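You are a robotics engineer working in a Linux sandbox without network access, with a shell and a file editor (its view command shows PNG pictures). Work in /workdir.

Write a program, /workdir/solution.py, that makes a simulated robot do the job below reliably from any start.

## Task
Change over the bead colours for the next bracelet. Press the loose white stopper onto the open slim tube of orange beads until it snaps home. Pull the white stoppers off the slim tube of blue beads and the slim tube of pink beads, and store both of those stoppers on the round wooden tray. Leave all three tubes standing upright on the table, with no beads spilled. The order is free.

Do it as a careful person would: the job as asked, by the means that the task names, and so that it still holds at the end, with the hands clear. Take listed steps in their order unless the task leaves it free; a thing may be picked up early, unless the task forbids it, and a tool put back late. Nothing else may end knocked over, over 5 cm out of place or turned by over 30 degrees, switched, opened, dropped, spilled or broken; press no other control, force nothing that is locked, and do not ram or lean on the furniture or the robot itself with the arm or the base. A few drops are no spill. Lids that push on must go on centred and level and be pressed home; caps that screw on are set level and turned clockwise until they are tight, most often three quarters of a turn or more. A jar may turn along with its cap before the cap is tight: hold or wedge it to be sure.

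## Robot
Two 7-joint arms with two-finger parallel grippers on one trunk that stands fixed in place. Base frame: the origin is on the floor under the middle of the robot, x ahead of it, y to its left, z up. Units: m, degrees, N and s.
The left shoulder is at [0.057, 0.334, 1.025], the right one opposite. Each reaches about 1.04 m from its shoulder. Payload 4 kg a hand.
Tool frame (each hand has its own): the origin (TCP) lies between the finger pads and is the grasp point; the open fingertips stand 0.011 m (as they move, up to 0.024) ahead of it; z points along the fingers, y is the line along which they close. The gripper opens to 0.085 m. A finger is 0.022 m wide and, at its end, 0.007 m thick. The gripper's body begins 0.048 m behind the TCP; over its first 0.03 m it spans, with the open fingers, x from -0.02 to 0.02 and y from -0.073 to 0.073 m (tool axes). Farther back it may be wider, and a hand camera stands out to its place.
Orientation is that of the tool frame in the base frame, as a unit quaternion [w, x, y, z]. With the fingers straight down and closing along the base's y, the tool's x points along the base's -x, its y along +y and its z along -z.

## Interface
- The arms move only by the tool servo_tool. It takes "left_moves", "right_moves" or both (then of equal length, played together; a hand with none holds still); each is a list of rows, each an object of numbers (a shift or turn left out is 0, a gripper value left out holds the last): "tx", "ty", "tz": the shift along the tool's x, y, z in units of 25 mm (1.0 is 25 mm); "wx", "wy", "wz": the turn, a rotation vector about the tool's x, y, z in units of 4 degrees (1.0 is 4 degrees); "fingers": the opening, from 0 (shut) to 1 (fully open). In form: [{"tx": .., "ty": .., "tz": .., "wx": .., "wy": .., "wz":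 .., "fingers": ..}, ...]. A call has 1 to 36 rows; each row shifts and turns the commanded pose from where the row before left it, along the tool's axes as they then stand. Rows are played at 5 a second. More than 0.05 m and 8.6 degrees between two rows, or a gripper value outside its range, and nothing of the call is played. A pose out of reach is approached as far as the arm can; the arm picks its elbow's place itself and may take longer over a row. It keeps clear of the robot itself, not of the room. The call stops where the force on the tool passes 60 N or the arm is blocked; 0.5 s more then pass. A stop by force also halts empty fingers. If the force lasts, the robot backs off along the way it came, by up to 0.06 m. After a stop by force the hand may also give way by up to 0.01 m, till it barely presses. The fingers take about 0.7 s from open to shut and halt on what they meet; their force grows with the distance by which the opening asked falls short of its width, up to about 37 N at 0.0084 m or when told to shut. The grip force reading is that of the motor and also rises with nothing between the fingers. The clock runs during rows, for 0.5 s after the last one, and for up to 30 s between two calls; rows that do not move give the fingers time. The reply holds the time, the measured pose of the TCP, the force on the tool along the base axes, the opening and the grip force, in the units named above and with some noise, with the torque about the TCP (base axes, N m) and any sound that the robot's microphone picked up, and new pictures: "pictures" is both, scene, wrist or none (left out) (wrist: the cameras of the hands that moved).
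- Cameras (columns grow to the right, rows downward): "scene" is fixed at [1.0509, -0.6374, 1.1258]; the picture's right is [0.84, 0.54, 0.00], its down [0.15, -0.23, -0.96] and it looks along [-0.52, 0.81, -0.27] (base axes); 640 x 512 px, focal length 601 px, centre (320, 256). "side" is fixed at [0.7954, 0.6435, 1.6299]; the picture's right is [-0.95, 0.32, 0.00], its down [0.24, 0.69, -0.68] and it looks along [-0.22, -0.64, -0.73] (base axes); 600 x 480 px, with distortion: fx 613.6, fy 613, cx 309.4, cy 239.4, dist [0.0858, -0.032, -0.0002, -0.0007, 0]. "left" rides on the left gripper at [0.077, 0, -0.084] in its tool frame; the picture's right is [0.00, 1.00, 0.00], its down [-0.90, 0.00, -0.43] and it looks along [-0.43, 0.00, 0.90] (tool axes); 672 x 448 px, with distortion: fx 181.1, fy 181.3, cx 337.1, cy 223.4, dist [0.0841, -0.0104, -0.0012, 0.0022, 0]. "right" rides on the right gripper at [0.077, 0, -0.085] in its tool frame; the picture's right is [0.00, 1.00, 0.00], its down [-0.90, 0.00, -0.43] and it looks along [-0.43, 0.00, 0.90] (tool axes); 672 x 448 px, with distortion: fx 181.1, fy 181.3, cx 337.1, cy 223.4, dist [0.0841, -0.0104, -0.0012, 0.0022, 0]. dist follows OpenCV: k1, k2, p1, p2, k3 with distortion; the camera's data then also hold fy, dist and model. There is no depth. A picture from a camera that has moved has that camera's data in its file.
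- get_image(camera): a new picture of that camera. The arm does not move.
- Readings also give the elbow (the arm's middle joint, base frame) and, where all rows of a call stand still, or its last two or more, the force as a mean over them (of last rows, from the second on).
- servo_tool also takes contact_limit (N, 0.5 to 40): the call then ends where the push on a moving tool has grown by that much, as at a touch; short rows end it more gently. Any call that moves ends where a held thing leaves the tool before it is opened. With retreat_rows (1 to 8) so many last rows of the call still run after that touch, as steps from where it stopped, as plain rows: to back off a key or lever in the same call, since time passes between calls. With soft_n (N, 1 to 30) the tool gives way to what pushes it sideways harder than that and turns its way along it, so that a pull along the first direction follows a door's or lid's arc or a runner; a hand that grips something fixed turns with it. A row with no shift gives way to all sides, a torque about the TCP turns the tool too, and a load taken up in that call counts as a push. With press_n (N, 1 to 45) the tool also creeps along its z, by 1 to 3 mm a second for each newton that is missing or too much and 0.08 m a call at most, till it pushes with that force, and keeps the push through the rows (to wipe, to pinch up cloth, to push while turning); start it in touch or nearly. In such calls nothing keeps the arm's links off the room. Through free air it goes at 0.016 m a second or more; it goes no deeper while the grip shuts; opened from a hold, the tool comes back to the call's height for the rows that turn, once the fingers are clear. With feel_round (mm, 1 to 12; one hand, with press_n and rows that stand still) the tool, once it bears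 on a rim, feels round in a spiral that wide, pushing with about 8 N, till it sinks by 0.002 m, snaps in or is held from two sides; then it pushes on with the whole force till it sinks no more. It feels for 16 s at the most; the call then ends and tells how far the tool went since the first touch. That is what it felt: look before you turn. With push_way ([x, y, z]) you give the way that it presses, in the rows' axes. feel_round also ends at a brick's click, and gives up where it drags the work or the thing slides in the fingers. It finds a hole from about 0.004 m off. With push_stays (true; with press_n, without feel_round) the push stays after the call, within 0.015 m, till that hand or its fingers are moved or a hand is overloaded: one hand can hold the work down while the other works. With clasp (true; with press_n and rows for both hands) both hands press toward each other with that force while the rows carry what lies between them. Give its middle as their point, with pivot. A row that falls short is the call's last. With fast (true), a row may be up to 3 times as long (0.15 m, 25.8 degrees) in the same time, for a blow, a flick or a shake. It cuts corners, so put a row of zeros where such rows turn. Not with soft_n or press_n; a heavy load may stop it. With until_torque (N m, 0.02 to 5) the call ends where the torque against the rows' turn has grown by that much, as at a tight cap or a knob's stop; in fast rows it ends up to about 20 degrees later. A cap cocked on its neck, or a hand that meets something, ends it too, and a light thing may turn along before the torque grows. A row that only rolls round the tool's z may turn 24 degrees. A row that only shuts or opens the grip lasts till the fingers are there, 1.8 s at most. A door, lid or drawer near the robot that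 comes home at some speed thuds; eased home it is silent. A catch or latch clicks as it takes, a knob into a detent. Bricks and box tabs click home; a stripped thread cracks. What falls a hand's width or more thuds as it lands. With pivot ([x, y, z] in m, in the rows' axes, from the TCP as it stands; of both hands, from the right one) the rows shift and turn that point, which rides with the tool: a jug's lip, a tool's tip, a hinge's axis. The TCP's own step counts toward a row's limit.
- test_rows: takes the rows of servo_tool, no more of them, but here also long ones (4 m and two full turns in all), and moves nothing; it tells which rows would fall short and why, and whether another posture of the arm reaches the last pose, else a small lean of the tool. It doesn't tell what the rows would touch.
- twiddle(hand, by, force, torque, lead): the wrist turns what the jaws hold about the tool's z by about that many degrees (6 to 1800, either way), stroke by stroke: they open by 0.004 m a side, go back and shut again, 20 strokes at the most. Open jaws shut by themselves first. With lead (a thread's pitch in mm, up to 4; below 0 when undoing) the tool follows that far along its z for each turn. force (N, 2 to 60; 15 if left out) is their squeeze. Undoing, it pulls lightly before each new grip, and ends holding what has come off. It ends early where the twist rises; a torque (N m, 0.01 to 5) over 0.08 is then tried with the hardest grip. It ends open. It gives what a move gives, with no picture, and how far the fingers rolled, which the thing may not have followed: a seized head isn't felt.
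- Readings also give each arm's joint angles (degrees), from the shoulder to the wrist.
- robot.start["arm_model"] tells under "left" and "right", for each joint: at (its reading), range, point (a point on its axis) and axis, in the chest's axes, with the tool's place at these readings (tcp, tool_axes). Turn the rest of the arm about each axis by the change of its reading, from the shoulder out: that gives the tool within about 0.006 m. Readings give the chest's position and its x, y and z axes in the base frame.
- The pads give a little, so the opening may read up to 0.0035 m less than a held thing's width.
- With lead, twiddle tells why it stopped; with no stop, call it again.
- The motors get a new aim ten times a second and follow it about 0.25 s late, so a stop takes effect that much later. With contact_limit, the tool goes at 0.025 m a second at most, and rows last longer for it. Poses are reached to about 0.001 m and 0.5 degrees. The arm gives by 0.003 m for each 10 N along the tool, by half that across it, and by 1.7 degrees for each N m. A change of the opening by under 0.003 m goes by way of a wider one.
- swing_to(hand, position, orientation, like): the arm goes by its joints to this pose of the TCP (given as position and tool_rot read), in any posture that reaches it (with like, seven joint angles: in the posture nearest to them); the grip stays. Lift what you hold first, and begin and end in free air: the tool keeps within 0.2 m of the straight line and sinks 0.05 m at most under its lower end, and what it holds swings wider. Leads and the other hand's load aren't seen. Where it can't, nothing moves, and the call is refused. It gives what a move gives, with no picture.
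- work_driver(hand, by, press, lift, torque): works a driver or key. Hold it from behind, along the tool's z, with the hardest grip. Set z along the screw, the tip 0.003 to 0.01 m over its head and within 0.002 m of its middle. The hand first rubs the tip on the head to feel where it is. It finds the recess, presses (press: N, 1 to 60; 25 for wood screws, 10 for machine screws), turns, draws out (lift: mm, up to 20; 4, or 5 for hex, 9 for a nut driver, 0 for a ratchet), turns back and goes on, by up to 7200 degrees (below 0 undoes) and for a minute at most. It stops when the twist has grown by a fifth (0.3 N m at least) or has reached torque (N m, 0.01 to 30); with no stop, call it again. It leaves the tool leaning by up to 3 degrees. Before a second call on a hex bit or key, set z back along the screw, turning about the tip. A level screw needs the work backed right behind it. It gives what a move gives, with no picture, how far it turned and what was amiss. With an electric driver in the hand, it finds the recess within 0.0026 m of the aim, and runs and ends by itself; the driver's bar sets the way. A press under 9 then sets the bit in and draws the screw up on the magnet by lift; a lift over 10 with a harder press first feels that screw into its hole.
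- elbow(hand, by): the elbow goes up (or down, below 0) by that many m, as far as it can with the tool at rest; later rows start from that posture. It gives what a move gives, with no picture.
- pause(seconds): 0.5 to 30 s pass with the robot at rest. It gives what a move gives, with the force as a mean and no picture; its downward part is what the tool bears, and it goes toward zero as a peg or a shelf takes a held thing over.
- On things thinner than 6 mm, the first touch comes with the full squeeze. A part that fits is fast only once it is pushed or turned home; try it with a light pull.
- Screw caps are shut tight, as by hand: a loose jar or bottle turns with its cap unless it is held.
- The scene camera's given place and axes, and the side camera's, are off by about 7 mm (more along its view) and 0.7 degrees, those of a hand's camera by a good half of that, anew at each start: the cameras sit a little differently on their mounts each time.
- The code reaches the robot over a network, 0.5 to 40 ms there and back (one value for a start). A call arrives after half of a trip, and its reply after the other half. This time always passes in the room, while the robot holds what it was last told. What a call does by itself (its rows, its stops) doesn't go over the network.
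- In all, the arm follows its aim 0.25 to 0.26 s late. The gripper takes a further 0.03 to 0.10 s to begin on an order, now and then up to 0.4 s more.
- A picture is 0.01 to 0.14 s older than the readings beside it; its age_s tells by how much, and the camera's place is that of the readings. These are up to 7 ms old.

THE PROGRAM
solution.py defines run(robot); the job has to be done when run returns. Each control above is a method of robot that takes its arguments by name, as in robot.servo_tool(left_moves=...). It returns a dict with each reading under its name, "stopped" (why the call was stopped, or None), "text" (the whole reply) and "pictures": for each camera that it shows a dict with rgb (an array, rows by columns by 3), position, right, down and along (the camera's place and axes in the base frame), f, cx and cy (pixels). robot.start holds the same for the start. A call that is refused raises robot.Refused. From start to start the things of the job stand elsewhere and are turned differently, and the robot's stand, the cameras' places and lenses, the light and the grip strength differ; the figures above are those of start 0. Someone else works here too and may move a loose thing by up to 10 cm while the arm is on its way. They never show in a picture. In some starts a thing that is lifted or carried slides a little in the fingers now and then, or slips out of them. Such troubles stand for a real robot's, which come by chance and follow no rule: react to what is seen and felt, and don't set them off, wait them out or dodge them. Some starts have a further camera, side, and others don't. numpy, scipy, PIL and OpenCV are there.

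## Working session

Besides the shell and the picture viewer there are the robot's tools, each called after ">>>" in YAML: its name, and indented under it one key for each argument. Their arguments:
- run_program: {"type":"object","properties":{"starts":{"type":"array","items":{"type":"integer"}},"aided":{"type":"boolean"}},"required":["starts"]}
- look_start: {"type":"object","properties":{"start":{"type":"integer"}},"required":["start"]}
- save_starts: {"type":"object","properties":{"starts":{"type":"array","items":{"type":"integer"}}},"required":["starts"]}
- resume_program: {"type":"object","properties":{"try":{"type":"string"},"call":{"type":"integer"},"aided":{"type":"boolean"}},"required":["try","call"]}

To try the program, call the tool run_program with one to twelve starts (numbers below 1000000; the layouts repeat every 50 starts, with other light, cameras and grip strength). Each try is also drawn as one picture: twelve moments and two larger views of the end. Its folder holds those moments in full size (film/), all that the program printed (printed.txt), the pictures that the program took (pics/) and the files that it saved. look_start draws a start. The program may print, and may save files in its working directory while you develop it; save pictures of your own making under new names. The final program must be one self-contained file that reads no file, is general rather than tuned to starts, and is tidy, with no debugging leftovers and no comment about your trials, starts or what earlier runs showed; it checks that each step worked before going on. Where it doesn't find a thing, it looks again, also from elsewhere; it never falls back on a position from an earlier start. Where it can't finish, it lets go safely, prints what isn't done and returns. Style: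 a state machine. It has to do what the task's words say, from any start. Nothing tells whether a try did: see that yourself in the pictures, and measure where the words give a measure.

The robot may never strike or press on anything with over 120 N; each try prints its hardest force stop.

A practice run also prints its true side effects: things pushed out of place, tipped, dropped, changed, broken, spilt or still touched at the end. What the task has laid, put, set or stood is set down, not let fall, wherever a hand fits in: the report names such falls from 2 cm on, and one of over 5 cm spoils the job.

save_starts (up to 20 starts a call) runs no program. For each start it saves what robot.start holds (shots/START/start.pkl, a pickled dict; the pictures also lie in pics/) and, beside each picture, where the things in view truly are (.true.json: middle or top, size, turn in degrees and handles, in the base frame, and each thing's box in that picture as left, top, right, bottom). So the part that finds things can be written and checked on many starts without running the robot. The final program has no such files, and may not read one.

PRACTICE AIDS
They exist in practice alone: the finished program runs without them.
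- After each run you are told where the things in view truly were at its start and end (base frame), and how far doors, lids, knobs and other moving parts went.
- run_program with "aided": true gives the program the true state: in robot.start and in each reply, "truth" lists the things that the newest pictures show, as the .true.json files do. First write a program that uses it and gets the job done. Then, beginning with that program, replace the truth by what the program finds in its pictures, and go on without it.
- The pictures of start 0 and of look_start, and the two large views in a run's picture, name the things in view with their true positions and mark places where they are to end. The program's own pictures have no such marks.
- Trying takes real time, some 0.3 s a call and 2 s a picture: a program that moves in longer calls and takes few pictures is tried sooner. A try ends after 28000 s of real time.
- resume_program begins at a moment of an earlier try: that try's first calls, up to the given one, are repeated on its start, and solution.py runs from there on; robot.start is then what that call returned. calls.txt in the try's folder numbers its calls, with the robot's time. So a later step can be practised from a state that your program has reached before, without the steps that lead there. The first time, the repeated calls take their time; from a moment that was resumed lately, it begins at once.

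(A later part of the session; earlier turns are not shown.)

```bash
cd /workdir/dev; cat m1_job.py
```

```text
# ------------------------------------------------------------------ the state machine

class State(Enum):
    WAKE = auto()      # bring the arms into their working posture
    SURVEY = auto()    # find the tubes and the tray
    CHOOSE = auto()    # decide what the stopper in turn needs next
    FIND = auto()      # look for a stopper that lies loose
    INSPECT = auto()   # go to it and see how it lies
    PICK = auto()      # pick it up
    TURN = auto()      # or turn a fallen one toward upright
    LAY_DOWN = auto()  # put it on an open part of the table, to grip it anew
    SHIFT = auto()     # move a tube a little, to make room for the hands
    HOLD = auto()      # take hold of a tube
    PRESS = auto()     # press the stopper home
    PULL = auto()      # pull the stopper off
    STORE = auto()     # set it down on the tray
    WITHDRAW = auto()  # let go of any tube and bring the hands up
    RECOVER = auto()   # the same after a setback, then look at everything again
    CHECK = auto()     # see that the result holds, with the hands clear
    DONE = auto()


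class Where(Enum):
    """Where a tube's stopper is."""
    TABLE = auto()
    HAND = auto()
    TUBE = auto()  # on its tube: still to be pulled off, or to be pressed home
    HOME = auto()


GOALS = {"orange": "the orange tube's stopper is pressed home",
         "blue": "the blue tube's stopper is on the tray",
         "pink": "the pink tube's stopper is on the tray"}
MOST_ROUNDS, MOST_STRIKES = 45, 4  # choices for one stopper; setbacks with no choice in between
MOST_MISSES = 3                    # looks at one place where a stopper seems to be
SURE_SIGHTING, FAINT_SIGHTING = 0.036, 0.018
Grip = namedtuple("Grip", "hand lean width level head")  # head: where the stopper's head is in the tool frame


class Job:
    """Each state is the method of that name; it returns the next state or raises a Setback."""

    def __init__(self, robot):
        self.rig = Rig(robot)
        self.eyes = Eyes(self.rig)
        self.scene = Scene()
        self.todo = list(COLOURS)
        self.where = {"orange": Where.TABLE, "blue": Where.TUBE, "pink": Where.TUBE}
        self.rounds = self.strikes = 0
        self.dead_ends = 0      # ways that were out of reach since a stopper was last gripped
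        self.lanes = {}         # for each hand that is down: its lane and the opening to leave with
        self.grip = None        # the hold on a stopper, while a hand has one
        self.grasp = self.stance = self.move = None
        self.evidence = None    # how well each of RESTS matches the loose stopper
        self.untouched = True   # the loose stopper has not been handled yet
        self.decoys = []        # places where something looked like a moved tube
        self.misses = []        # places where a stopper was expected in vain
        self.overview = None

    def run(self):
        state = State.WAKE
        while state is not State.DONE:
            try:
                state = getattr(self, state.name.lower())()
            except (Setback, self.rig.robot.Refused) as setback:
                print(f"{state.name}: {setback}")
                self.strikes += 1
                state = State.RECOVER if self.strikes <= MOST_STRIKES else State.DONE
        self.report()

    def report(self):
        undone = [GOALS[colour] for colour in COLOURS if self.where[colour] is not Where.HOME]
        undone += [f"the {colour} tube is seen standing" for colour in COLOURS if colour not in self.scene.tubes]
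        print("Not done: " + "; ".join(undone) if undone else "The job is done.")

    @property
    def colour(self):
        """The tube whose stopper is in turn."""
        return self.todo[0]

    # -------------------------------------------------------------- looking about and deciding

    def wake(self):
        for hand in HANDS:
            self.rig.swing(hand, OUTLOOKS[0][hand])
        return State.SURVEY

    def survey(self):
        scene, known, middle = self.scene, self.scene.tubes, np.array([0.72, 0.0])
        scene.tubes, scene.tray = {}, None
        for number, views in enumerate(self.outlooks()):
            for colour in set(COLOURS) - set(scene.tubes):
                xy, scores = find_tube(views, colour, middle, 0.56)
                unmoved = xy is not None and np.linalg.norm(xy - known.get(colour, np.inf)) < 0.015
                if scores.sum() > (0.55 if unmoved else 0.85):
                    scene.tubes[colour] = xy
            tray, score = find_tray(views, middle, 0.5)
            if scene.tray is None and score > 0.4:
                scene.tray, scene.vase = tray, find_vase(views, tray)
            if number == 0:
                self.overview = views
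            if len(scene.tubes) == len(COLOURS) and scene.tray is not None:
                break
        scene.covered, scene.edge = table_map(self.overview, scene.tubes.values())
        self.rig.edge = scene.edge
        return State.CHOOSE

    def choose(self):
        self.strikes = 0
        if not self.todo:
            return State.CHECK
        scene, colour, where = self.scene, self.colour, self.where[self.colour]
        at_tube = colour == "orange" or where is Where.TUBE
        self.rounds += 1
        if where is Where.HOME:
            return self.next_stopper()
        if self.rounds > MOST_ROUNDS:
            return self.give_up("too many attempts")
        if (at_tube and colour not in scene.tubes) or (colour != "orange" and scene.tray is None):
            return self.give_up("its tube or the tray is nowhere to be seen")
        if where is Where.TABLE and scene.loose is None:
            return State.FIND
        if where is Where.HAND and (self.grip.hand != UPPER or self.dead_ends > 1 or (at_tube and not self.grip.level)):
            return State.LAY_DOWN
        if at_tube:
            self.stance, room = best_stance(scene, colour, [self.grip.lean] if self.grip else PINCH_LEANS)
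            if room < ENOUGH and self.grip is None and self.plan_shift(lambda then: best_stance(then, colour)[1]):
                return State.SHIFT
            if room < SCANT:
                return State.LAY_DOWN if self.grip else self.give_up("no room at its tube")
        if where is Where.TABLE:
            return self.plan_grasp()
        return State.HOLD if at_tube else State.STORE

    def plan_shift(self, room_in):
        self.move = best_shift(self.scene, room_in)
        return self.move is not None

    def plan_grasp(self):
        """Choose the most useful kind of grasp that there is room for."""
        scene = self.scene
        tilt, bearing = likeliest_rest(self.evidence)
        if self.colour != "orange":
            kinds = [plain_grasps([UPPER], (55.0, 45.0, 25.0), LOW_GRIP)]
        elif tilt == 0:
            leans = [lean for lean in PINCH_LEANS
                     if lean == self.stance.pinch[1] or best_stance(scene, "orange", [lean])[1] >= ENOUGH]
            kinds = [plain_grasps([UPPER], leans, HEAD_GRIP)]
        else:
            full, half = ((60.0, -15.0), (55.0, -20.0)), ((55.0, 8.0), (40.0, -7.0))
            swings = [full] * (tilt > 90) + [half] * (tilt < 180)
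            kinds = [turning_grasps(tilt, bearing, leans) for leans in swings]
        anyhow = plain_grasps(HANDS, (55.0, 30.0, 10.0, -10.0), LOW_GRIP)
        for grasps, needed in [*zip(kinds, itertools.repeat(0.008)), (anyhow, 0.004)]:
            self.grasp, room = best_grasp(scene, scene.loose, grasps, bearing if 0 < tilt < 180 else None)
            if room >= needed:
                return State.INSPECT
        if self.plan_shift(lambda then: best_grasp(then, scene.loose, anyhow)[1]):
            return State.SHIFT
        self.misses += [scene.loose] * MOST_MISSES
        return State.FIND

    def next_stopper(self):
        self.todo.pop(0)
        self.rounds, self.scene.loose, self.scene.failed = 0, None, {hand: [] for hand in HANDS}
        return State.CHOOSE

    def give_up(self, reason):
        if self.grip and self.rounds <= MOST_ROUNDS + MOST_STRIKES:
            self.rounds = max(self.rounds, MOST_ROUNDS)
            return State.LAY_DOWN
        print(f"Giving up on the {self.colour} tube's stopper: {reason}")
        return State.DONE if self.grip else self.next_stopper()

    def find(self):
        scene, best = self.scene, (FAINT_SIGHTING, None, None)
        for number, views in enumerate(self.outlooks()):
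            for xy, strength in stopper_sightings(views, scene):
                matches = [match_stopper(view, xy, 0.006)[0] for view in views]
                misses = sum(np.linalg.norm(xy - miss) < 0.02 for miss in self.misses)
                merit = strength * np.max(matches) * 0.7 ** misses * (misses < MOST_MISSES)
                if merit > best[0]:
                    best = merit, xy, np.sum(matches, 0)
            if best[0] > SURE_SIGHTING:
                break
            if number == 0 and self.found_off_table():
                return State.CHOOSE
        _, scene.loose, self.evidence = best
        if scene.loose is None:
            return self.give_up("it is nowhere to be seen")
        self.evidence[0] += 0.6 * self.untouched
        return State.CHOOSE

    def found_off_table(self):
        """Whether the stopper in turn has come to rest on its own tube or, where it belongs there, on the tray."""
        if self.colour != "orange" and self.count_on_tray() > self.stored():
            self.where[self.colour] = Where.HOME
        elif self.colour in self.scene.tubes and self.is_stoppered(self.colour):
            self.where[self.colour] = Where.TUBE
        return self.where[self.colour] is not Where.TABLE

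    def check(self):
        self.survey()
        if self.where["orange"] is Where.HOME and "orange" in self.scene.tubes and not self.is_stoppered("orange"):
            self.where["orange"] = Where.TABLE
            self.todo.append("orange")
            return State.CHOOSE
        self.rig.go_over({})
        return State.DONE

    # -------------------------------------------------------------- handling a loose stopper

    def inspect(self):
        scene, hand = self.scene, self.grasp.hand
        tilt, bearing = likeliest_rest(self.evidence)
        self.go_over({hand: np.vstack(grasp_lanes(self.grasp, scene.loose))}, {hand: PINCH_OPENING})
        views = self.eyes.views()
        self.confirm_surroundings(views)
        self.sight_loose(views[hand], 0.014)
        self.descend({hand: (grasp_lanes(self.grasp, scene.loose)[0], PINCH_OPENING)}, "loose")
        self.sight_loose(self.eyes.view(hand), 0.007)
        seen_tilt, seen_bearing = likeliest_rest(self.evidence)
        if self.colour == "orange" and (seen_tilt != tilt or abs(wrapped(seen_bearing - bearing)) > 12):
            return State.WITHDRAW
        self.lanes[hand] = grasp_lanes(self.grasp, scene.loose)[0], PINCH_OPENING
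        return State.PICK if self.grasp.pick == self.grasp.put else State.TURN

    def sight_loose(self, view, reach):
        """Refine the loose stopper's place and rest from a close view."""
        matches, places = match_stopper(view, self.scene.loose, reach)
        warmth = warm_spots(view, at_height(places[[matches.argmax()]], TABLE + 0.009), [])[0]
        if matches.max() < 0.8 or not warmth > 0.01:
            self.misses.append(self.scene.loose)
            self.scene.loose = None
            raise Setback("no stopper where one was seen")
        self.evidence = self.evidence + matches
        self.scene.loose = places[self.evidence.argmax()]

    def pick(self):
        hand, heading, lean, _, z = self.grasp
        near, there = pinch_lane(self.scene.loose, z, heading, lean)[1:]
        xy, self.scene.loose, self.untouched = self.scene.loose, None, False
        self.rig.move({hand: [near]}, SLOW)
        self.pinch(hand, there, np.append(xy, TABLE + rest_height(0)), level=z == TABLE + HEAD_GRIP)
        self.where[self.colour] = Where.HAND
        self.rig.move({hand: [near]}, SLOW)
        return State.WITHDRAW

    def turn(self):
        hand, heading, _, lean, z = self.grasp
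        near, there = pinch_lane(self.scene.loose, z, heading, lean)[1:]
        self.pick()
        self.rig.move({hand: [near]}, SLOW)
        self.set_down(there, PINCH_OPENING)
        self.rig.move({hand: [near]}, SLOW)
        return State.WITHDRAW

    def lay_down(self):
        hand = self.grip.hand
        way = best_resting_lane(self.scene, hand, self.grip.lean)
        if way is None:
            raise Setback("no open spot on the table")
        self.go_over({hand: way})
        self.confirm_surroundings(self.eyes.views())
        self.descend({hand: (way, PINCH_OPENING)})
        self.set_down(way[2], PINCH_OPENING)
        return State.WITHDRAW

    def store(self):
        before = self.count_on_tray()
        way = best_tray_lane(self.scene, more_to_come=len(self.todo) > 1)
        if way is None:
            raise Setback("no free spot on the tray")
        self.go_over({UPPER: way})
        self.confirm_surroundings(self.eyes.views())
        self.descend({UPPER: (way, RELEASE_OPENING)})
        tray, score = find_tray([self.eyes.view(UPPER)], self.scene.tray, 0.03)
        if score < 0.25 or np.linalg.norm(tray - self.scene.tray) > 0.008:
            raise Setback("the tray is not where it was")
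        self.set_down(way[2], RELEASE_OPENING)
        self.withdraw()
        if self.count_on_tray() > before:
            self.where[self.colour] = Where.HOME
        return State.CHOOSE

    # -------------------------------------------------------------- working at a tube

    def shift(self):
        rig, (colour, hand, hold, goal) = self.rig, self.move
        self.take_tube(colour, hand, lambda xy: {hand: hold_lane(xy, *hold)})
        way, opening = self.lanes[hand]
        raised = shifted(way[2], 0.003 * UP)
        carry = steps([way[2], raised, shifted(raised, [*(goal - self.scene.tubes[colour]), 0])], GENTLE)
        stopped = rig.play({hand: carry})
        rig.feel_toward(hand, shifted(rig.pose[hand], -0.005 * UP), CREEP, 3.0)
        self.lanes[hand] = shifted(way, [*(rig.pose[hand] - way[2])[:2], 0]), opening
        if stopped:
            raise Setback(stopped)
        self.withdraw()
        return State.SURVEY

    def hold(self):
        self.take_tube(self.colour, HOLDER, lambda xy: stance_lanes(self.stance, xy))
        return State.PRESS if self.colour == "orange" else State.PULL

    def press(self):
        rig, way = self.rig, self.lanes[UPPER][0]
        mouth = np.append(self.scene.tubes["orange"], MOUTH)
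        carried = self.grip is not None
        if not carried:
            self.pinch(UPPER, shifted(way[2], 0.002 * UP), mouth + (0.001 + HEAD_H / 2) * UP, level=True)
        rig.sounds = ""
        for spiral in (4, 7) if carried else ():
            if not self.grip_is_firm():
                break
            for _ in range(2):
                miss = mouth + (0.005 + rest_height(0)) * UP - self.head_place()
                rig.move({UPPER: [shifted(rig.pose[UPPER], miss)]}, SLOW)
            rig.push_down(UPPER, 20, feel_round=spiral)
            if "snap" in rig.sounds or self.plug_depth() > 0.002:
                break
        if "snap" not in rig.sounds and rig.width(UPPER) > LEAST_WIDTH:
            if self.plug_depth() < 0.002:
                self.grip = self.grip._replace(level=False)
                return State.WITHDRAW
            rig.push_down(UPPER, 30)
        self.release(PINCH_OPENING)
        rig.move({UPPER: way[1:2]}, SLOW)
        if "snap" in rig.sounds:
            self.where["orange"] = Where.HOME
        else:
            self.where["orange"] = Where.TUBE if shows_stopper(self.eyes.view(HOLDER), mouth[:2]) else Where.TABLE
        return State.WITHDRAW

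    def pull(self):
        rig, xy, way = self.rig, self.scene.tubes[self.colour], self.lanes[UPPER][0]
        there = shifted(way[2], -0.0015 * UP)
        self.pinch(UPPER, there, np.append(xy, MOUTH + HEAD_H / 2), level=True)
        rig.sounds = ""
        rig.play({UPPER: steps([there, way[1]], GENTLE)})
        if "pop" in rig.sounds:
            self.where[self.colour] = Where.HAND
            return State.WITHDRAW
        if rig.width(UPPER) > LEAST_WIDTH:
            rig.feel_toward(UPPER, there, GENTLE, 15.0)
        self.release(PINCH_OPENING)
        rig.move({UPPER: way[1:2]}, SLOW)
        if not shows_stopper(self.eyes.view(HOLDER), xy):
            self.where[self.colour] = Where.TABLE
        return State.WITHDRAW

    def withdraw(self):
        rig = self.rig
        self.notice_loss()
        for hand in sorted(self.lanes, key=HANDS.index):
            way, opening = self.lanes[hand]
            if rig.width(hand) < opening - 0.004 and not (self.grip and self.grip.hand == hand):
                rig.grip(hand, 0.024, (0.024 + opening) / 2, opening)
            if rig.pose[hand][2] < way[1, 2] + 0.01 and np.abs(rig.pose[hand] - way[1]).max() > 0.003:
                rig.move({hand: way[1:2]}, SLOW)
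        if self.lanes:
            rig.move({hand: way[:1] for hand, (way, _) in self.lanes.items()}, STEADY)
        self.lanes = {}
        self.notice_loss()
        return State.CHOOSE

    def recover(self):
        if not self.notice_loss():
            for hand, (way, _) in self.lanes.items():
                self.scene.failed[hand].append(way[2])
        self.withdraw()
        return State.SURVEY

    # -------------------------------------------------------------- steps that the states share

    def outlooks(self):
        """Go from one outlook to the next, and give both cameras' views from each."""
        rig = self.rig
        for poses in OUTLOOKS:
            short = rig.go_over({hand: rig.kept_over_table(hand, pose)[None] for hand, pose in poses.items()})
            for hand in HANDS if poses is OUTLOOKS[0] and not short else ():
                rig.freshen(hand)
            yield list(self.eyes.views().values())

    def go_over(self, ways, openings=None):
        """Hover over the ways; one that can't be taken is not chosen again."""
        short = self.rig.go_over(ways, openings)
        for hand in set(short) & set(ways):
            self.scene.failed[hand].append(ways[hand][-1])
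        if short:
            self.dead_ends += 1
            raise Setback("out of reach")

    def descend(self, lanes, *but):
        """Come down the lanes to just short of their ends, if they are still clear."""
        for hand, (way, opening) in lanes.items():
            if self.scene.margins(hand, way, opening, self.scene.obstacles(*but))[0] < 0.002:
                self.scene.failed[hand].append(way[2])
                raise Setback("the way down is not clear")
        self.lanes = lanes
        self.rig.move({hand: way[:2] for hand, (way, _) in lanes.items()}, STEADY)

    def confirm_surroundings(self, views):
        """Make sure that no tube, nor the tray, shows somewhere else than it was last seen."""
        views, scene = list(views.values()), self.scene
        for colour, xy in scene.tubes.items():
            if find_tube(views, colour, xy, 0.02)[1].max() < 0.4:
                there, scores = find_tube(views, colour, xy, 0.13, self.decoys)
                if scores.max() > 0.6:
                    self.decoys.append(there)
                    raise Setback(f"the {colour} tube may have been moved")
        if scene.tray is not None:
            tray, score = find_tray(views, scene.tray, 0.13)
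            if score > 0.4 and np.linalg.norm(tray - scene.tray) > 0.025:
                raise Setback("the tray has been moved")

    def is_stoppered(self, colour):
        """Look at the top of a tube from close by."""
        hand, pose = tube_lookout(self.scene.tubes[colour])
        self.go_over({hand: pose[None]})
        return shows_stopper(self.eyes.view(hand), self.scene.tubes[colour])

    def stored(self):
        return sum(self.where[colour] is Where.HOME for colour in ("blue", "pink"))

    def count_on_tray(self):
        """Look down on the tray, note its place and what covers it, and count the stoppers on it."""
        scene = self.scene
        self.go_over({UPPER: np.array([[*(scene.tray - 0.135 * unit(-50.0)[:2]), HOVER_Z, -50.0, 42.0]])})
        view = self.eyes.view(UPPER)
        tray, score = find_tray([view], scene.tray, 0.13)
        if score < 0.5 or np.linalg.norm(tray - scene.tray) > 0.025:
            raise Setback("the tray is not where it was")
        scene.tray, scene.vase = tray, find_vase([view], tray)
        scene.on_tray, stoppers = tray_contents(view, tray, scene.vase)
        return len(stoppers)

    def take_tube(self, colour, hand, lanes_at):
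        """Come down beside a tube, correcting by sight, and shut a hand round it."""
        rig, scene = self.rig, self.scene

        def sight(view, reach):
            xy, scores = find_tube([view], colour, scene.tubes[colour], reach)
            if scores.max() < 0.45:
                scene.failed[hand].append(lanes_at(scene.tubes[colour])[hand][2])
                raise Setback(f"the {colour} tube is not where it was")
            scene.tubes[colour] = xy
            return {each: (way, HOLD_OPENING if each == hand else PINCH_OPENING) for each, way in lanes_at(xy).items()}

        self.go_over(lanes_at(scene.tubes[colour]), {hand: HOLD_OPENING})
        views = self.eyes.views()
        self.confirm_surroundings(views)
        self.descend(sight(views[hand], 0.025), colour)
        self.lanes = sight(self.eyes.view(hand), 0.012)
        rig.move({each: way[1:2] for each, (way, _) in self.lanes.items()}, SLOW)
        rig.move({hand: self.lanes[hand][0][2:]}, SLOW)
        if not 0.015 < rig.grip(hand, 0.030, 0.022, 0.0) < 0.022:
            raise Setback("the fingers found no tube")
        position, turn = rig.measured(hand)
        across = turn[:2, 1]
        scene.tubes[colour] = scene.tubes[colour] + across * (across @ (position[:2] - scene.tubes[colour]))

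    def pinch(self, hand, pose, head, level):
        """Come down round a stopper, whose head is at a known place, and shut the fingers on it."""
        rig = self.rig
        if rig.width(hand) < PINCH_OPENING - 0.003 or rig.width(hand) > PINCH_OPENING + 0.003:
            rig.grip(hand, PINCH_OPENING)
        stopped = rig.feel_toward(hand, pose, GENTLE, 5.0)
        if stopped:
            raise Setback(stopped)
        if not LEAST_WIDTH < rig.grip(hand, 0.028, 0.022, 0.0) < 0.024:
            self.where[self.colour] = Where.TABLE
            raise Setback("the fingers found no stopper")
        position, turn = rig.measured(hand)
        self.grip = Grip(hand, pose[4], rig.width(hand), level, turn.T @ (head - position) * [1, 0, 1])
        self.dead_ends = 0

    def head_place(self):
        position, turn = self.rig.measured(self.grip.hand)
        return position + turn @ self.grip.head

    def plug_depth(self):
        """How far the held stopper's plug is below the mouth of a tube."""
        return MOUTH + rest_height(0) - self.head_place()[2]

    def grip_is_firm(self):
        """A stopper that has slid in the fingers lets them shut a little further."""
        return self.rig.width(self.grip.hand) > self.grip.width - 0.0008

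    def notice_loss(self):
        """Whether the stopper has left the fingers; it is then to be looked for."""
        lost = self.grip is not None and self.rig.width(self.grip.hand) < LEAST_WIDTH
        if lost:
            self.release(PINCH_OPENING)
        return lost

    def release(self, opening):
        hand, self.grip = self.grip.hand, None
        if self.where[self.colour] is Where.HAND:
            self.where[self.colour] = Where.TABLE
        self.rig.grip(hand, 0.024, (0.024 + opening) / 2, opening)

    def set_down(self, pose, opening):
        """Lower the held stopper until it or the fingers touch, and let go."""
        hand = self.grip.hand
        self.rig.move({hand: [shifted(pose, 0.014 * UP)]}, SLOW)
        self.rig.feel_toward(hand, shifted(pose, -0.001 * UP), CREEP, 3.0)
        self.release(opening)


def run(robot):
    Job(robot).run()
```

```bash
cd /workdir/dev; cat p1_geometry.py p2_plan.py
```

```text
"""Change over the bead colours: stopper the orange tube, open the blue and the pink one.

The right hand holds a tube low down while the left presses or pulls its stopper.
Everything is found in the pictures of the two hand cameras. The state machine is the class Job.

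A pose is (x, y, z, heading, lean): the TCP's place, the compass direction of the
fingers and their angle from straight down, with the hand camera on the upper side.
A lane is the way in to a pose: hovering above everything, just short of it, and there.
"""
import copy
import itertools
import math
from collections import namedtuple
from enum import Enum, auto
from functools import lru_cache

import cv2
import numpy as np
from numpy.lib.stride_tricks import sliding_window_view
from scipy import ndimage
from scipy.optimize import minimize
from scipy.spatial import cKDTree
from scipy.spatial.transform import Rotation

# ------------------------------------------------------------------ sizes (m, degrees, N)

TABLE = 0.760
TUBE_R, TUBE_H = 0.0095, 0.080
HEAD_R, HEAD_H, PLUG_R, PLUG_H = 0.010, 0.009, 0.0055, 0.005
TRAY_R, TRAY_RIM, TRAY_FLOOR = 0.070, 0.012, 0.004
MOUTH = TABLE + TUBE_H
COLOURS = ("orange", "blue", "pink")

HANDS = UPPER, HOLDER = "left", "right"
OTHER = {"left": "right", "right": "left"}
SIDE = {"left": 1.0, "right": -1.0}
SHOULDER = {hand: np.array([0.058, 0.334 * SIDE[hand], 1.025]) for hand in HANDS}
WRIST_BACK, ARM_SPAN = 0.3095, 0.727
FULL_OPENING, HOLD_OPENING, PINCH_OPENING, RELEASE_OPENING = 0.085, 0.046, 0.038, 0.029
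LEAST_WIDTH = 0.011  # fingers that shut further hold no stopper
HOVER_Z = 0.94
UP = np.array([0.0, 0.0, 1.0])


# ------------------------------------------------------------------ poses and paths

def unit(heading):
    """Level unit vector of a heading."""
    a = np.radians(heading)
    return np.stack([np.cos(a), np.sin(a), np.zeros_like(a)], -1)


def wrapped(angle):
    return (angle + 180) % 360 - 180


def at_height(xy, z):
    return np.concatenate([xy, np.full((*xy.shape[:-1], 1), z)], -1)


def grid_round(centre, reach, step):
    """The points of a square grid that lie within reach of a centre."""
    line = np.arange(-reach, reach + step / 2, step)
    offsets = np.stack(np.meshgrid(line, line), -1).reshape(-1, 2)
    return centre + offsets[np.linalg.norm(offsets, axis=1) <= reach]


def axes(pose):
    """Tool axes (as columns) of one pose or of an array of poses."""
    ahead, lean = unit(pose[..., 3]), np.radians(pose[..., 4])[..., None]
    x = ahead * np.cos(lean) + UP * np.sin(lean)
    z = ahead * np.sin(lean) - UP * np.cos(lean)
    return np.stack([x, np.cross(z, x), z], -1)


def shifted(pose, by):
    return pose + np.append(by, [0.0, 0.0])


def pose_with(tool_point, place, heading, lean):
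    """The pose that puts a point of the tool frame at a place."""
    pose = np.array([*place, heading, lean], float)
    return shifted(pose, -axes(pose) @ tool_point)


def hold_pose(xy, heading, lean):
    """The pads round the lower half of a tube."""
    return pose_with([0.0, 0.0, 0.013], [*xy, TABLE + 0.037], heading, lean)


def pinch_pose(xy, z, heading, lean):
    """The pads on either side of a stopper, with their lowest corners at height z."""
    pose = pose_with([-0.006, 0.0, 0.0185], [*xy, z], heading, lean)
    pose[2] = z + 0.024 * math.cos(math.radians(lean)) + 0.011 * abs(math.sin(math.radians(lean)))
    return pose


def lane(pose, back, up=0.0, farther=0.0):
    near = shifted(pose, up * UP - back * axes(pose)[:, 2])
    hover = shifted(near, (HOVER_Z - near[2]) * UP - farther * unit(pose[3]))
    return np.array([hover, near, pose])


def hold_lane(xy, heading, lean):
    return lane(hold_pose(xy, heading, lean), back=0.04, farther=0.05)


def pinch_lane(xy, z, heading, lean):
    return lane(pinch_pose(xy, z, heading, lean), back=0.0, up=0.025)


def steps(way, stride, turn=7.0):
    """The poses along a way, after its first, at most a stride and a turn apart."""
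    poses = []
    for a, b in zip(way[:-1], way[1:]):
        count = max(np.linalg.norm(b[:3] - a[:3]) / stride, np.linalg.norm(b[3:] - a[3:]) / turn, 1)
        poses.extend(np.linspace(a, b, math.ceil(count) + 1)[1:])
    return np.array(poses)


def padded(poses, before, total):
    """The same poses, standing still before and after, so many in all."""
    return poses[np.clip(np.arange(total) - before, 0, len(poses) - 1)]


# ------------------------------------------------------------------ the shape of hand and arm

def fingertip(opening):
    """How far the fingertips stand ahead of the TCP."""
    return math.sqrt(0.0575 ** 2 - (opening / 2 - 0.0057) ** 2) - 0.033


def hand_boxes(opening):
    """Low and high corners, in the tool frame, of the boxes that make up a hand."""
    half, tip = opening / 2, fingertip(opening)
    boxes = np.array([  # x from, x to, half width, z from, z to
        (-0.017, 0.017, max(0.066, half + 0.031), -0.095, tip - 0.040),  # linkage
        (-0.011, 0.011, half + 0.0075, tip - 0.0375, tip),               # pads
        (-0.008, 0.008, half + 0.014, tip - 0.045, tip - 0.005),         # fingers
        (-0.053, -0.030, 0.020, -0.120, -0.070),                         # plug box
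        (0.060, 0.097, 0.014, -0.112, -0.076),                           # camera
        (0.035, 0.070, 0.007, -0.125, -0.095),                           # its bracket
        (0.030, 0.077, 0.047, -0.162, -0.128)])                          # sensor bar
    return boxes[:, [0, 2, 3]] * [1, -1, 1], boxes[:, [1, 2, 4]]


def wrist_of(poses):
    return poses[..., :3] - WRIST_BACK * axes(poses)[..., 2]


def spare_reach(hand, poses):
    """How much farther out (or in) the arm could bring its wrist."""
    span = np.linalg.norm(wrist_of(poses) - SHOULDER[hand], axis=-1)
    return np.minimum(ARM_SPAN - span, span - 0.25)


def bowed_steps(hand, way, stride):
    """The steps along a way, bent forward where the wrist would pass too near the shoulder."""
    poses = []
    for a, b in zip(way[:-1], way[1:]):
        legs = [steps([a, shifted((a + b) / 2, [bow, 0.0, 0.0]), b], stride) for bow in (0.0, 0.06, 0.12, 0.18)]
        poses.extend(max(legs, key=lambda leg: min(spare_reach(hand, leg).min(), 0.02)))
    return np.array(poses)


def rod_distance(points, a, b):
    along = (b - a)[..., None, :]
    offset = points - a[..., None, :]
    share = np.clip((offset * along).sum(-1) / (along ** 2).sum(-1), 0, 1)
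    return np.linalg.norm(offset - share[..., None] * along, axis=-1)


def distance_to_arm(hand, poses, opening, points):
    """Distance of each point from the hand and forearm, for each pose."""
    turn = axes(poses)
    local = (points - poses[:, None, :3]) @ turn
    low, high = hand_boxes(opening)
    out = np.maximum(low - local[:, :, None], local[:, :, None] - high)
    knuckle = np.array([opening / 2 + 0.030, fingertip(opening) - 0.046])
    normal = np.array([knuckle[1] + 0.064, 0.066 - knuckle[0]])
    slope = (np.abs(local[..., 1]) - knuckle[0]) * normal[0] + (local[..., 2] - knuckle[1]) * normal[1]
    out[:, :, 0, 1] = np.maximum(out[:, :, 0, 1], slope / np.linalg.norm(normal))
    boxes = np.linalg.norm(np.maximum(out, 0), axis=-1) + np.minimum(out.max(-1), 0)
    wrist = wrist_of(poses)
    body = rod_distance(points, poses[:, :3] - 0.125 * turn[..., 2], wrist) - 0.039
    forearm = rod_distance(points, wrist, SHOULDER[hand][None]) - 0.050
    return np.minimum(boxes.min(-1), np.minimum(body, forearm))


def clearance(hand, poses, opening, balls):
    """For each pose, the least gap to a set of balls (x, y, z, radius)."""
    if not len(balls):
        return np.ones(len(poses))
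    return (distance_to_arm(hand, poses, opening, balls[None, :, :3]) - balls[:, 3]).min(-1)


def gap_between_arms(poses):
    """The least gap between the two arms while they pass through their poses together."""
    low, high = hand_boxes(HOLD_OPENING)
    shares = np.array(list(itertools.product((0, 1), (0, 0.5, 1), (0, 1))))
    corners = (low[1:, None] + shares * (high - low)[1:, None]).reshape(-1, 3)
    linkage = [(0, side * y, z) for side in (-1, 1) for y, z in ((0.042, -0.03), (0.056, -0.065))]
    body = [(0, 0, -z) for z in np.linspace(0.125, WRIST_BACK, 6)]
    local = np.vstack([corners, linkage, body])
    radii = np.concatenate([np.zeros(len(corners)), [0.014] * len(linkage), [0.043] * len(body)])
    gaps = []
    for hand in HANDS:
        points = poses[hand][:, None, :3] + local @ axes(poses[hand]).transpose(0, 2, 1)
        gaps.append((distance_to_arm(OTHER[hand], poses[OTHER[hand]], HOLD_OPENING, points) - radii).min())
    return min(gaps)


# ------------------------------------------------------------------ what stands on the table

def ring(centre, radius, z, ball, count):
    """Balls round a level circle."""
    places = np.append(centre, z) + radius * unit(np.linspace(0, 360, count, endpoint=False))
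    return np.column_stack([places, np.full(count, ball)])


def stopper_ball(xy, floor=TABLE):
    return np.array([[*xy, floor + 0.006, 0.011]])


class Scene:
    """Where the things were last seen, and at which poses a hand has had no luck."""

    def __init__(self):
        self.tubes = {}
        self.loose = self.tray = self.vase = None
        self.on_tray = np.zeros((0, 2))  # covered cells of the tray's floor
        self.covered = None              # tree of the cells that are not bare table
        self.edge = None                 # x of the table's near edge
        self.failed = {hand: [] for hand in HANDS}

    def with_tube(self, colour, xy):
        scene = copy.copy(self)
        scene.tubes = {**self.tubes, colour: xy}
        return scene

    def obstacles(self, *but):
        """Balls that cover the tubes, the loose stopper and the vase with its needles."""
        balls = [np.zeros((0, 4))]
        for colour, xy in self.tubes.items():
            if colour not in but:
                balls.append([[*xy, TABLE + height, 0.011] for height in np.linspace(0.01, 0.081, 6)])
        if self.loose is not None and "loose" not in but:
            balls.append(stopper_ball(self.loose))
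        if self.vase is not None:
            body = ((0.022, 0.019), (0.046, 0.012), (0.060, 0.012), (0.074, 0.016))
            balls.append([[*self.vase, TABLE + height, radius] for height, radius in body])
            for height in (0.090, 0.108, 0.126):
                balls.append(ring(self.vase, (height - 0.04) / 3, TABLE + height, 0.006, 10))
        return np.vstack(balls)

    def rim(self):
        """Balls that cover the tray's rim."""
        if self.tray is None:
            return np.zeros((0, 4))
        return ring(self.tray, TRAY_R - 0.0025, TABLE + TRAY_RIM - 0.003, 0.003, 60)

    def free_round(self, places, *but):
        """How far the table is bare round each place."""
        return np.minimum(self.covered.query(places)[0], gap_on_plan(places, self.obstacles(*but)))

    def margins(self, hand, lanes, opening, balls):
        """The least gap along each lane; -1 where part of it is out of reach or it has failed before."""
        lanes = np.reshape(lanes, (-1, 3, 5))
        down = np.linspace(lanes[:, 0], lanes[:, 1], 7, axis=1)
        inward = np.linspace(lanes[:, 1], lanes[:, 2], 4, axis=1)[:, 1:]
        poses = np.concatenate([down, inward], axis=1)
        reach = spare_reach(hand, poses).min(1)
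        for pose in self.failed[hand]:
            reach[(np.abs(lanes[:, 2] - pose) < [0.02, 0.02, 0.02, 12, 20]).all(1)] = -1
        margins = np.full(len(lanes), -1.0)
        for chunk in np.array_split(np.flatnonzero(reach > 0), 1 + len(lanes) // 50):
            if len(chunk):
                gaps = clearance(hand, poses[chunk].reshape(-1, 5), opening, balls).reshape(len(chunk), -1)
                margins[chunk] = np.minimum(gaps.min(1), ENOUGH + 0.003 + reach[chunk])
        return margins


def gap_on_plan(places, balls):
    """For each place, the least gap to a set of balls as seen from above."""
    return (np.linalg.norm(places[:, None] - balls[:, :2], axis=-1) - balls[:, 3]).min(1, initial=1.0)


# ------------------------------------------------------------------ choosing the ways in

SCANT, ENOUGH, AMPLE = 0.006, 0.011, 0.028  # room round a hand
HOLD_LEANS, PINCH_LEANS = (62.0, 66.0, 70.0), (55.0, 45.0)
HEAD_GRIP, LOW_GRIP = PLUG_H + 0.0012, 0.002  # pad corners over the floor: clear of the plug, or as low as may be

Stance = namedtuple("Stance", "hold pinch")              # (heading, lean) of the holding and of the upper hand
Grasp = namedtuple("Grasp", "hand heading pick put z")   # with the leans for picking up and for putting down
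Shift = namedtuple("Shift", "colour hand hold goal")


def headings(hand, step=10.0):
    """Headings that suit an arm: from a little outward to well inward."""
    return -SIDE[hand] * np.arange(-40.0, 101.0, step)


def stance_lanes(stance, xy):
    return {UPPER: pinch_lane(xy, MOUTH, *stance.pinch), HOLDER: hold_lane(xy, *stance.hold)}


@lru_cache(maxsize=None)
def stance_gap(spread, hold_lean, pinch_lean):
    """The least gap between the two hands at a tube, with that angle between their headings."""
    lanes = stance_lanes(Stance((spread / 2, hold_lean), (-spread / 2, pinch_lean)), (0.6, 0.0))
    upper = steps(lanes[UPPER], 0.02)
    return gap_between_arms({UPPER: upper, HOLDER: padded(lanes[HOLDER][2:], 0, len(upper))})


def best_stance(scene, colour, leans=PINCH_LEANS):
    """The stance with the most room round a tube, and that room."""
    xy, balls = scene.tubes[colour], scene.obstacles(colour, "loose" if colour == "orange" else None)
    holds = list(itertools.product(headings(HOLDER), HOLD_LEANS))
    pinches = list(itertools.product(headings(UPPER), leans))
    hold_rooms = scene.margins(HOLDER, [hold_lane(xy, *hold) for hold in holds], HOLD_OPENING, balls)
    pinch_rooms = scene.margins(UPPER, [pinch_lane(xy, MOUTH, *pinch) for pinch in pinches], PINCH_OPENING, balls)
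    best, best_room, best_score = None, -1.0, -1.0
    for (hold, hold_room), (pinch, pinch_room) in itertools.product(zip(holds, hold_rooms), zip(pinches, pinch_rooms)):
        spread = hold[0] - pinch[0]
        if min(hold_room, pinch_room) > 0 and 100 <= spread <= 170:
            gap = stance_gap(spread, hold[1], pinch[1])
            room = min(hold_room, pinch_room, gap + 0.003, 4 * gap - 0.02)
            strain = abs(spread - 130) + max(abs(hold[0]), abs(pinch[0]))
            score = min(room, 0.020) + 0.1 * (min(hold_room, 0.05) + min(pinch_room, 0.05)) - 0.00003 * strain
            if score > best_score:
                best, best_room, best_score = Stance(hold, pinch), room, score
    return best, best_room


def tube_lookout(xy):
    """A hand, and a pose from which its camera sees the top of a tube well."""
    def ease(option):
        hand, pose = option
        return min(spare_reach(hand, pose), 0.05) - 0.0002 * abs(pose[3] + 50 * SIDE[hand]) + 0.01 * SIDE[hand] * xy[1]

    return max(((hand, hold_lane(xy, heading, 66.0)[0]) for hand in HANDS for heading in headings(hand)), key=ease)


def plain_grasps(hands, leans, height):
    return [Grasp(hand, heading, lean, lean, TABLE + height)
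            for hand in hands for heading in headings(hand) for lean in leans]


def turning_grasps(tilt, bearing, lean_pairs):
    """Grasps that raise a fallen stopper's top by a change of lean."""
    grasps = []
    for hand, (high, low) in itertools.product(HANDS, lean_pairs):
        for toward_top, leans in ((180.0, (high, low)), (0.0, (low, high))):
            options = headings(hand) if tilt == 180 else wrapped(bearing + toward_top + np.array([0, -10, 10]))
            grasps += [Grasp(hand, heading, *leans, TABLE + LOW_GRIP)
                       for heading in options if -40 <= -SIDE[hand] * heading <= 100]
    return grasps


def grasp_lanes(grasp, xy):
    """The lane to a stopper at the larger of a grasp's leans, and on from just above it to the smaller."""
    low, high = (pinch_lane(xy, grasp.z, grasp.heading, lean) for lean in sorted([grasp.pick, grasp.put]))
    return high, np.array([high[1], *low[1:]])


def best_grasp(scene, xy, grasps, bearing=None):
    """The grasp with the most room round a stopper, in line with a fallen one's bearing if it can, and that room."""
    balls = np.vstack([scene.obstacles("loose"), scene.rim()])
    best, best_room, best_score = None, -1.0, -2.0
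    for hand in HANDS:
        own = [grasp for grasp in grasps if grasp.hand == hand]
        rooms = scene.margins(hand, [grasp_lanes(grasp, xy) for grasp in own], PINCH_OPENING, balls)
        for grasp, room in zip(own, rooms.reshape(-1, 2).min(1)):
            strain = abs(grasp.heading + 50 * SIDE[hand]) + abs(grasp.pick - 55)
            if bearing is not None:
                strain += 400 * abs(math.sin(math.radians(grasp.heading - bearing)))
            score = min(room, AMPLE) + min(room, ENOUGH) - 0.00003 * strain
            if score > best_score:
                best, best_room, best_score = grasp, room, score
    return best, best_room


def best_resting_lane(scene, hand, lean):
    """The lane for laying a stopper on an open part of the table, or None."""
    middle = np.array([scene.edge + 0.1, 0.03])
    spots = grid_round(middle, 0.3, 0.02)
    free = scene.free_round(spots)
    for spot in spots[np.argsort(0.15 * np.linalg.norm(spots - middle, axis=1) - np.minimum(free, 0.09))[:30]]:
        grasp, room = best_grasp(scene, spot, plain_grasps([hand], [lean], LOW_GRIP))
        if room >= ENOUGH and scene.free_round(spot[None])[0] > 0.03:
            return grasp_lanes(grasp, spot)[0]
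    return None


def best_tray_lane(scene, more_to_come):
    """The lane to a free spot of the tray, or None. With another stopper to come, it leaves that one room."""
    low = np.column_stack([at_height(scene.on_tray, TABLE + 0.013), np.full(len(scene.on_tray), 0.004)])
    low, tall = np.vstack([low, scene.rim()]), scene.obstacles()
    spots = grid_round(scene.tray, 0.048, 0.006)
    free = gap_on_plan(spots, np.vstack([low, tall[tall[:, 2] < TABLE + 0.03]])) - HEAD_R
    lanes, rooms, balls = [], [], []
    for spot, around in zip(spots[free > 0.002], free[free > 0.002]):
        poses = np.array([pinch_pose(spot, TABLE + TRAY_FLOOR + LOW_GRIP, *option)
                          for option in itertools.product(headings(UPPER, 7.0), (45.0, 52.0, 59.0))])
        poses = poses[spare_reach(UPPER, poses) > 0]
        if not len(poses):
            continue
        room = np.minimum(clearance(UPPER, poses, RELEASE_OPENING, tall),
                          2 * clearance(UPPER, poses, RELEASE_OPENING, low) + 0.006)
        order = np.argsort(-room)[:6]
        options = [lane(pose, back, 0.025) for pose in poses[order] for back in (0.0, 0.05)]
        room = np.minimum(np.repeat(room[order], 2), scene.margins(UPPER, options, RELEASE_OPENING, tall))
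        lanes.append(options[room.argmax()])
        rooms.append(min(room.max(), around + 0.006))
        balls.append(stopper_ball(spot, TABLE + TRAY_FLOOR)[0])
    lanes, rooms, balls = np.array(lanes), np.array(rooms), np.array(balls)
    if rooms.max(initial=0.0) < 0.004:
        return None
    if not more_to_come:
        return lanes[rooms.argmax()]
    past = distance_to_arm(UPPER, lanes[:, 2], RELEASE_OPENING, balls[None, :, :3]) - balls[:, 3]
    apart = np.linalg.norm(balls[:, None, :2] - balls[:, :2], axis=-1) - 2 * HEAD_R
    second = np.minimum(np.minimum(2 * past + 0.006, apart), rooms[:, None]).max(0)
    return lanes[(np.minimum(rooms, second) + 0.1 * (rooms + second)).argmax()]


def best_shift(scene, room_in):
    """The shortest shift of one tube that gives enough room, by a measure of the scene; or None."""
    for distance in (0.025, 0.045, 0.075, 0.11):
        best, best_room = None, ENOUGH + 0.002
        for colour, way in itertools.product(scene.tubes, unit(np.arange(0.0, 360.0, 30.0))[:, :2]):
            path = scene.tubes[colour] + np.linspace(0, distance, 5)[:, None] * way
            free = scene.free_round(path, colour)
            if free[1:].min() < min(free[0], 0.022) or free[-1] < 0.028:
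                continue
            gained = room_in(scene.with_tube(colour, path[-1]))
            for hand in HANDS if gained > best_room else ():
                holds = list(itertools.product(headings(hand), HOLD_LEANS[::2]))
                lanes = [hold_lane(xy, *hold) for hold in holds for xy in path]
                rooms = scene.margins(hand, lanes, HOLD_OPENING, scene.obstacles(colour)).reshape(-1, 5).min(1)
                if min(rooms.max(), gained) > best_room:
                    strain = np.abs(np.array(holds)[:, 0] + 40 * SIDE[hand])
                    hold = holds[(np.minimum(rooms, AMPLE) - 0.00003 * strain).argmax()]
                    best, best_room = Shift(colour, hand, hold, path[-1]), min(rooms.max(), gained)
        if best:
            return best
    return None
```

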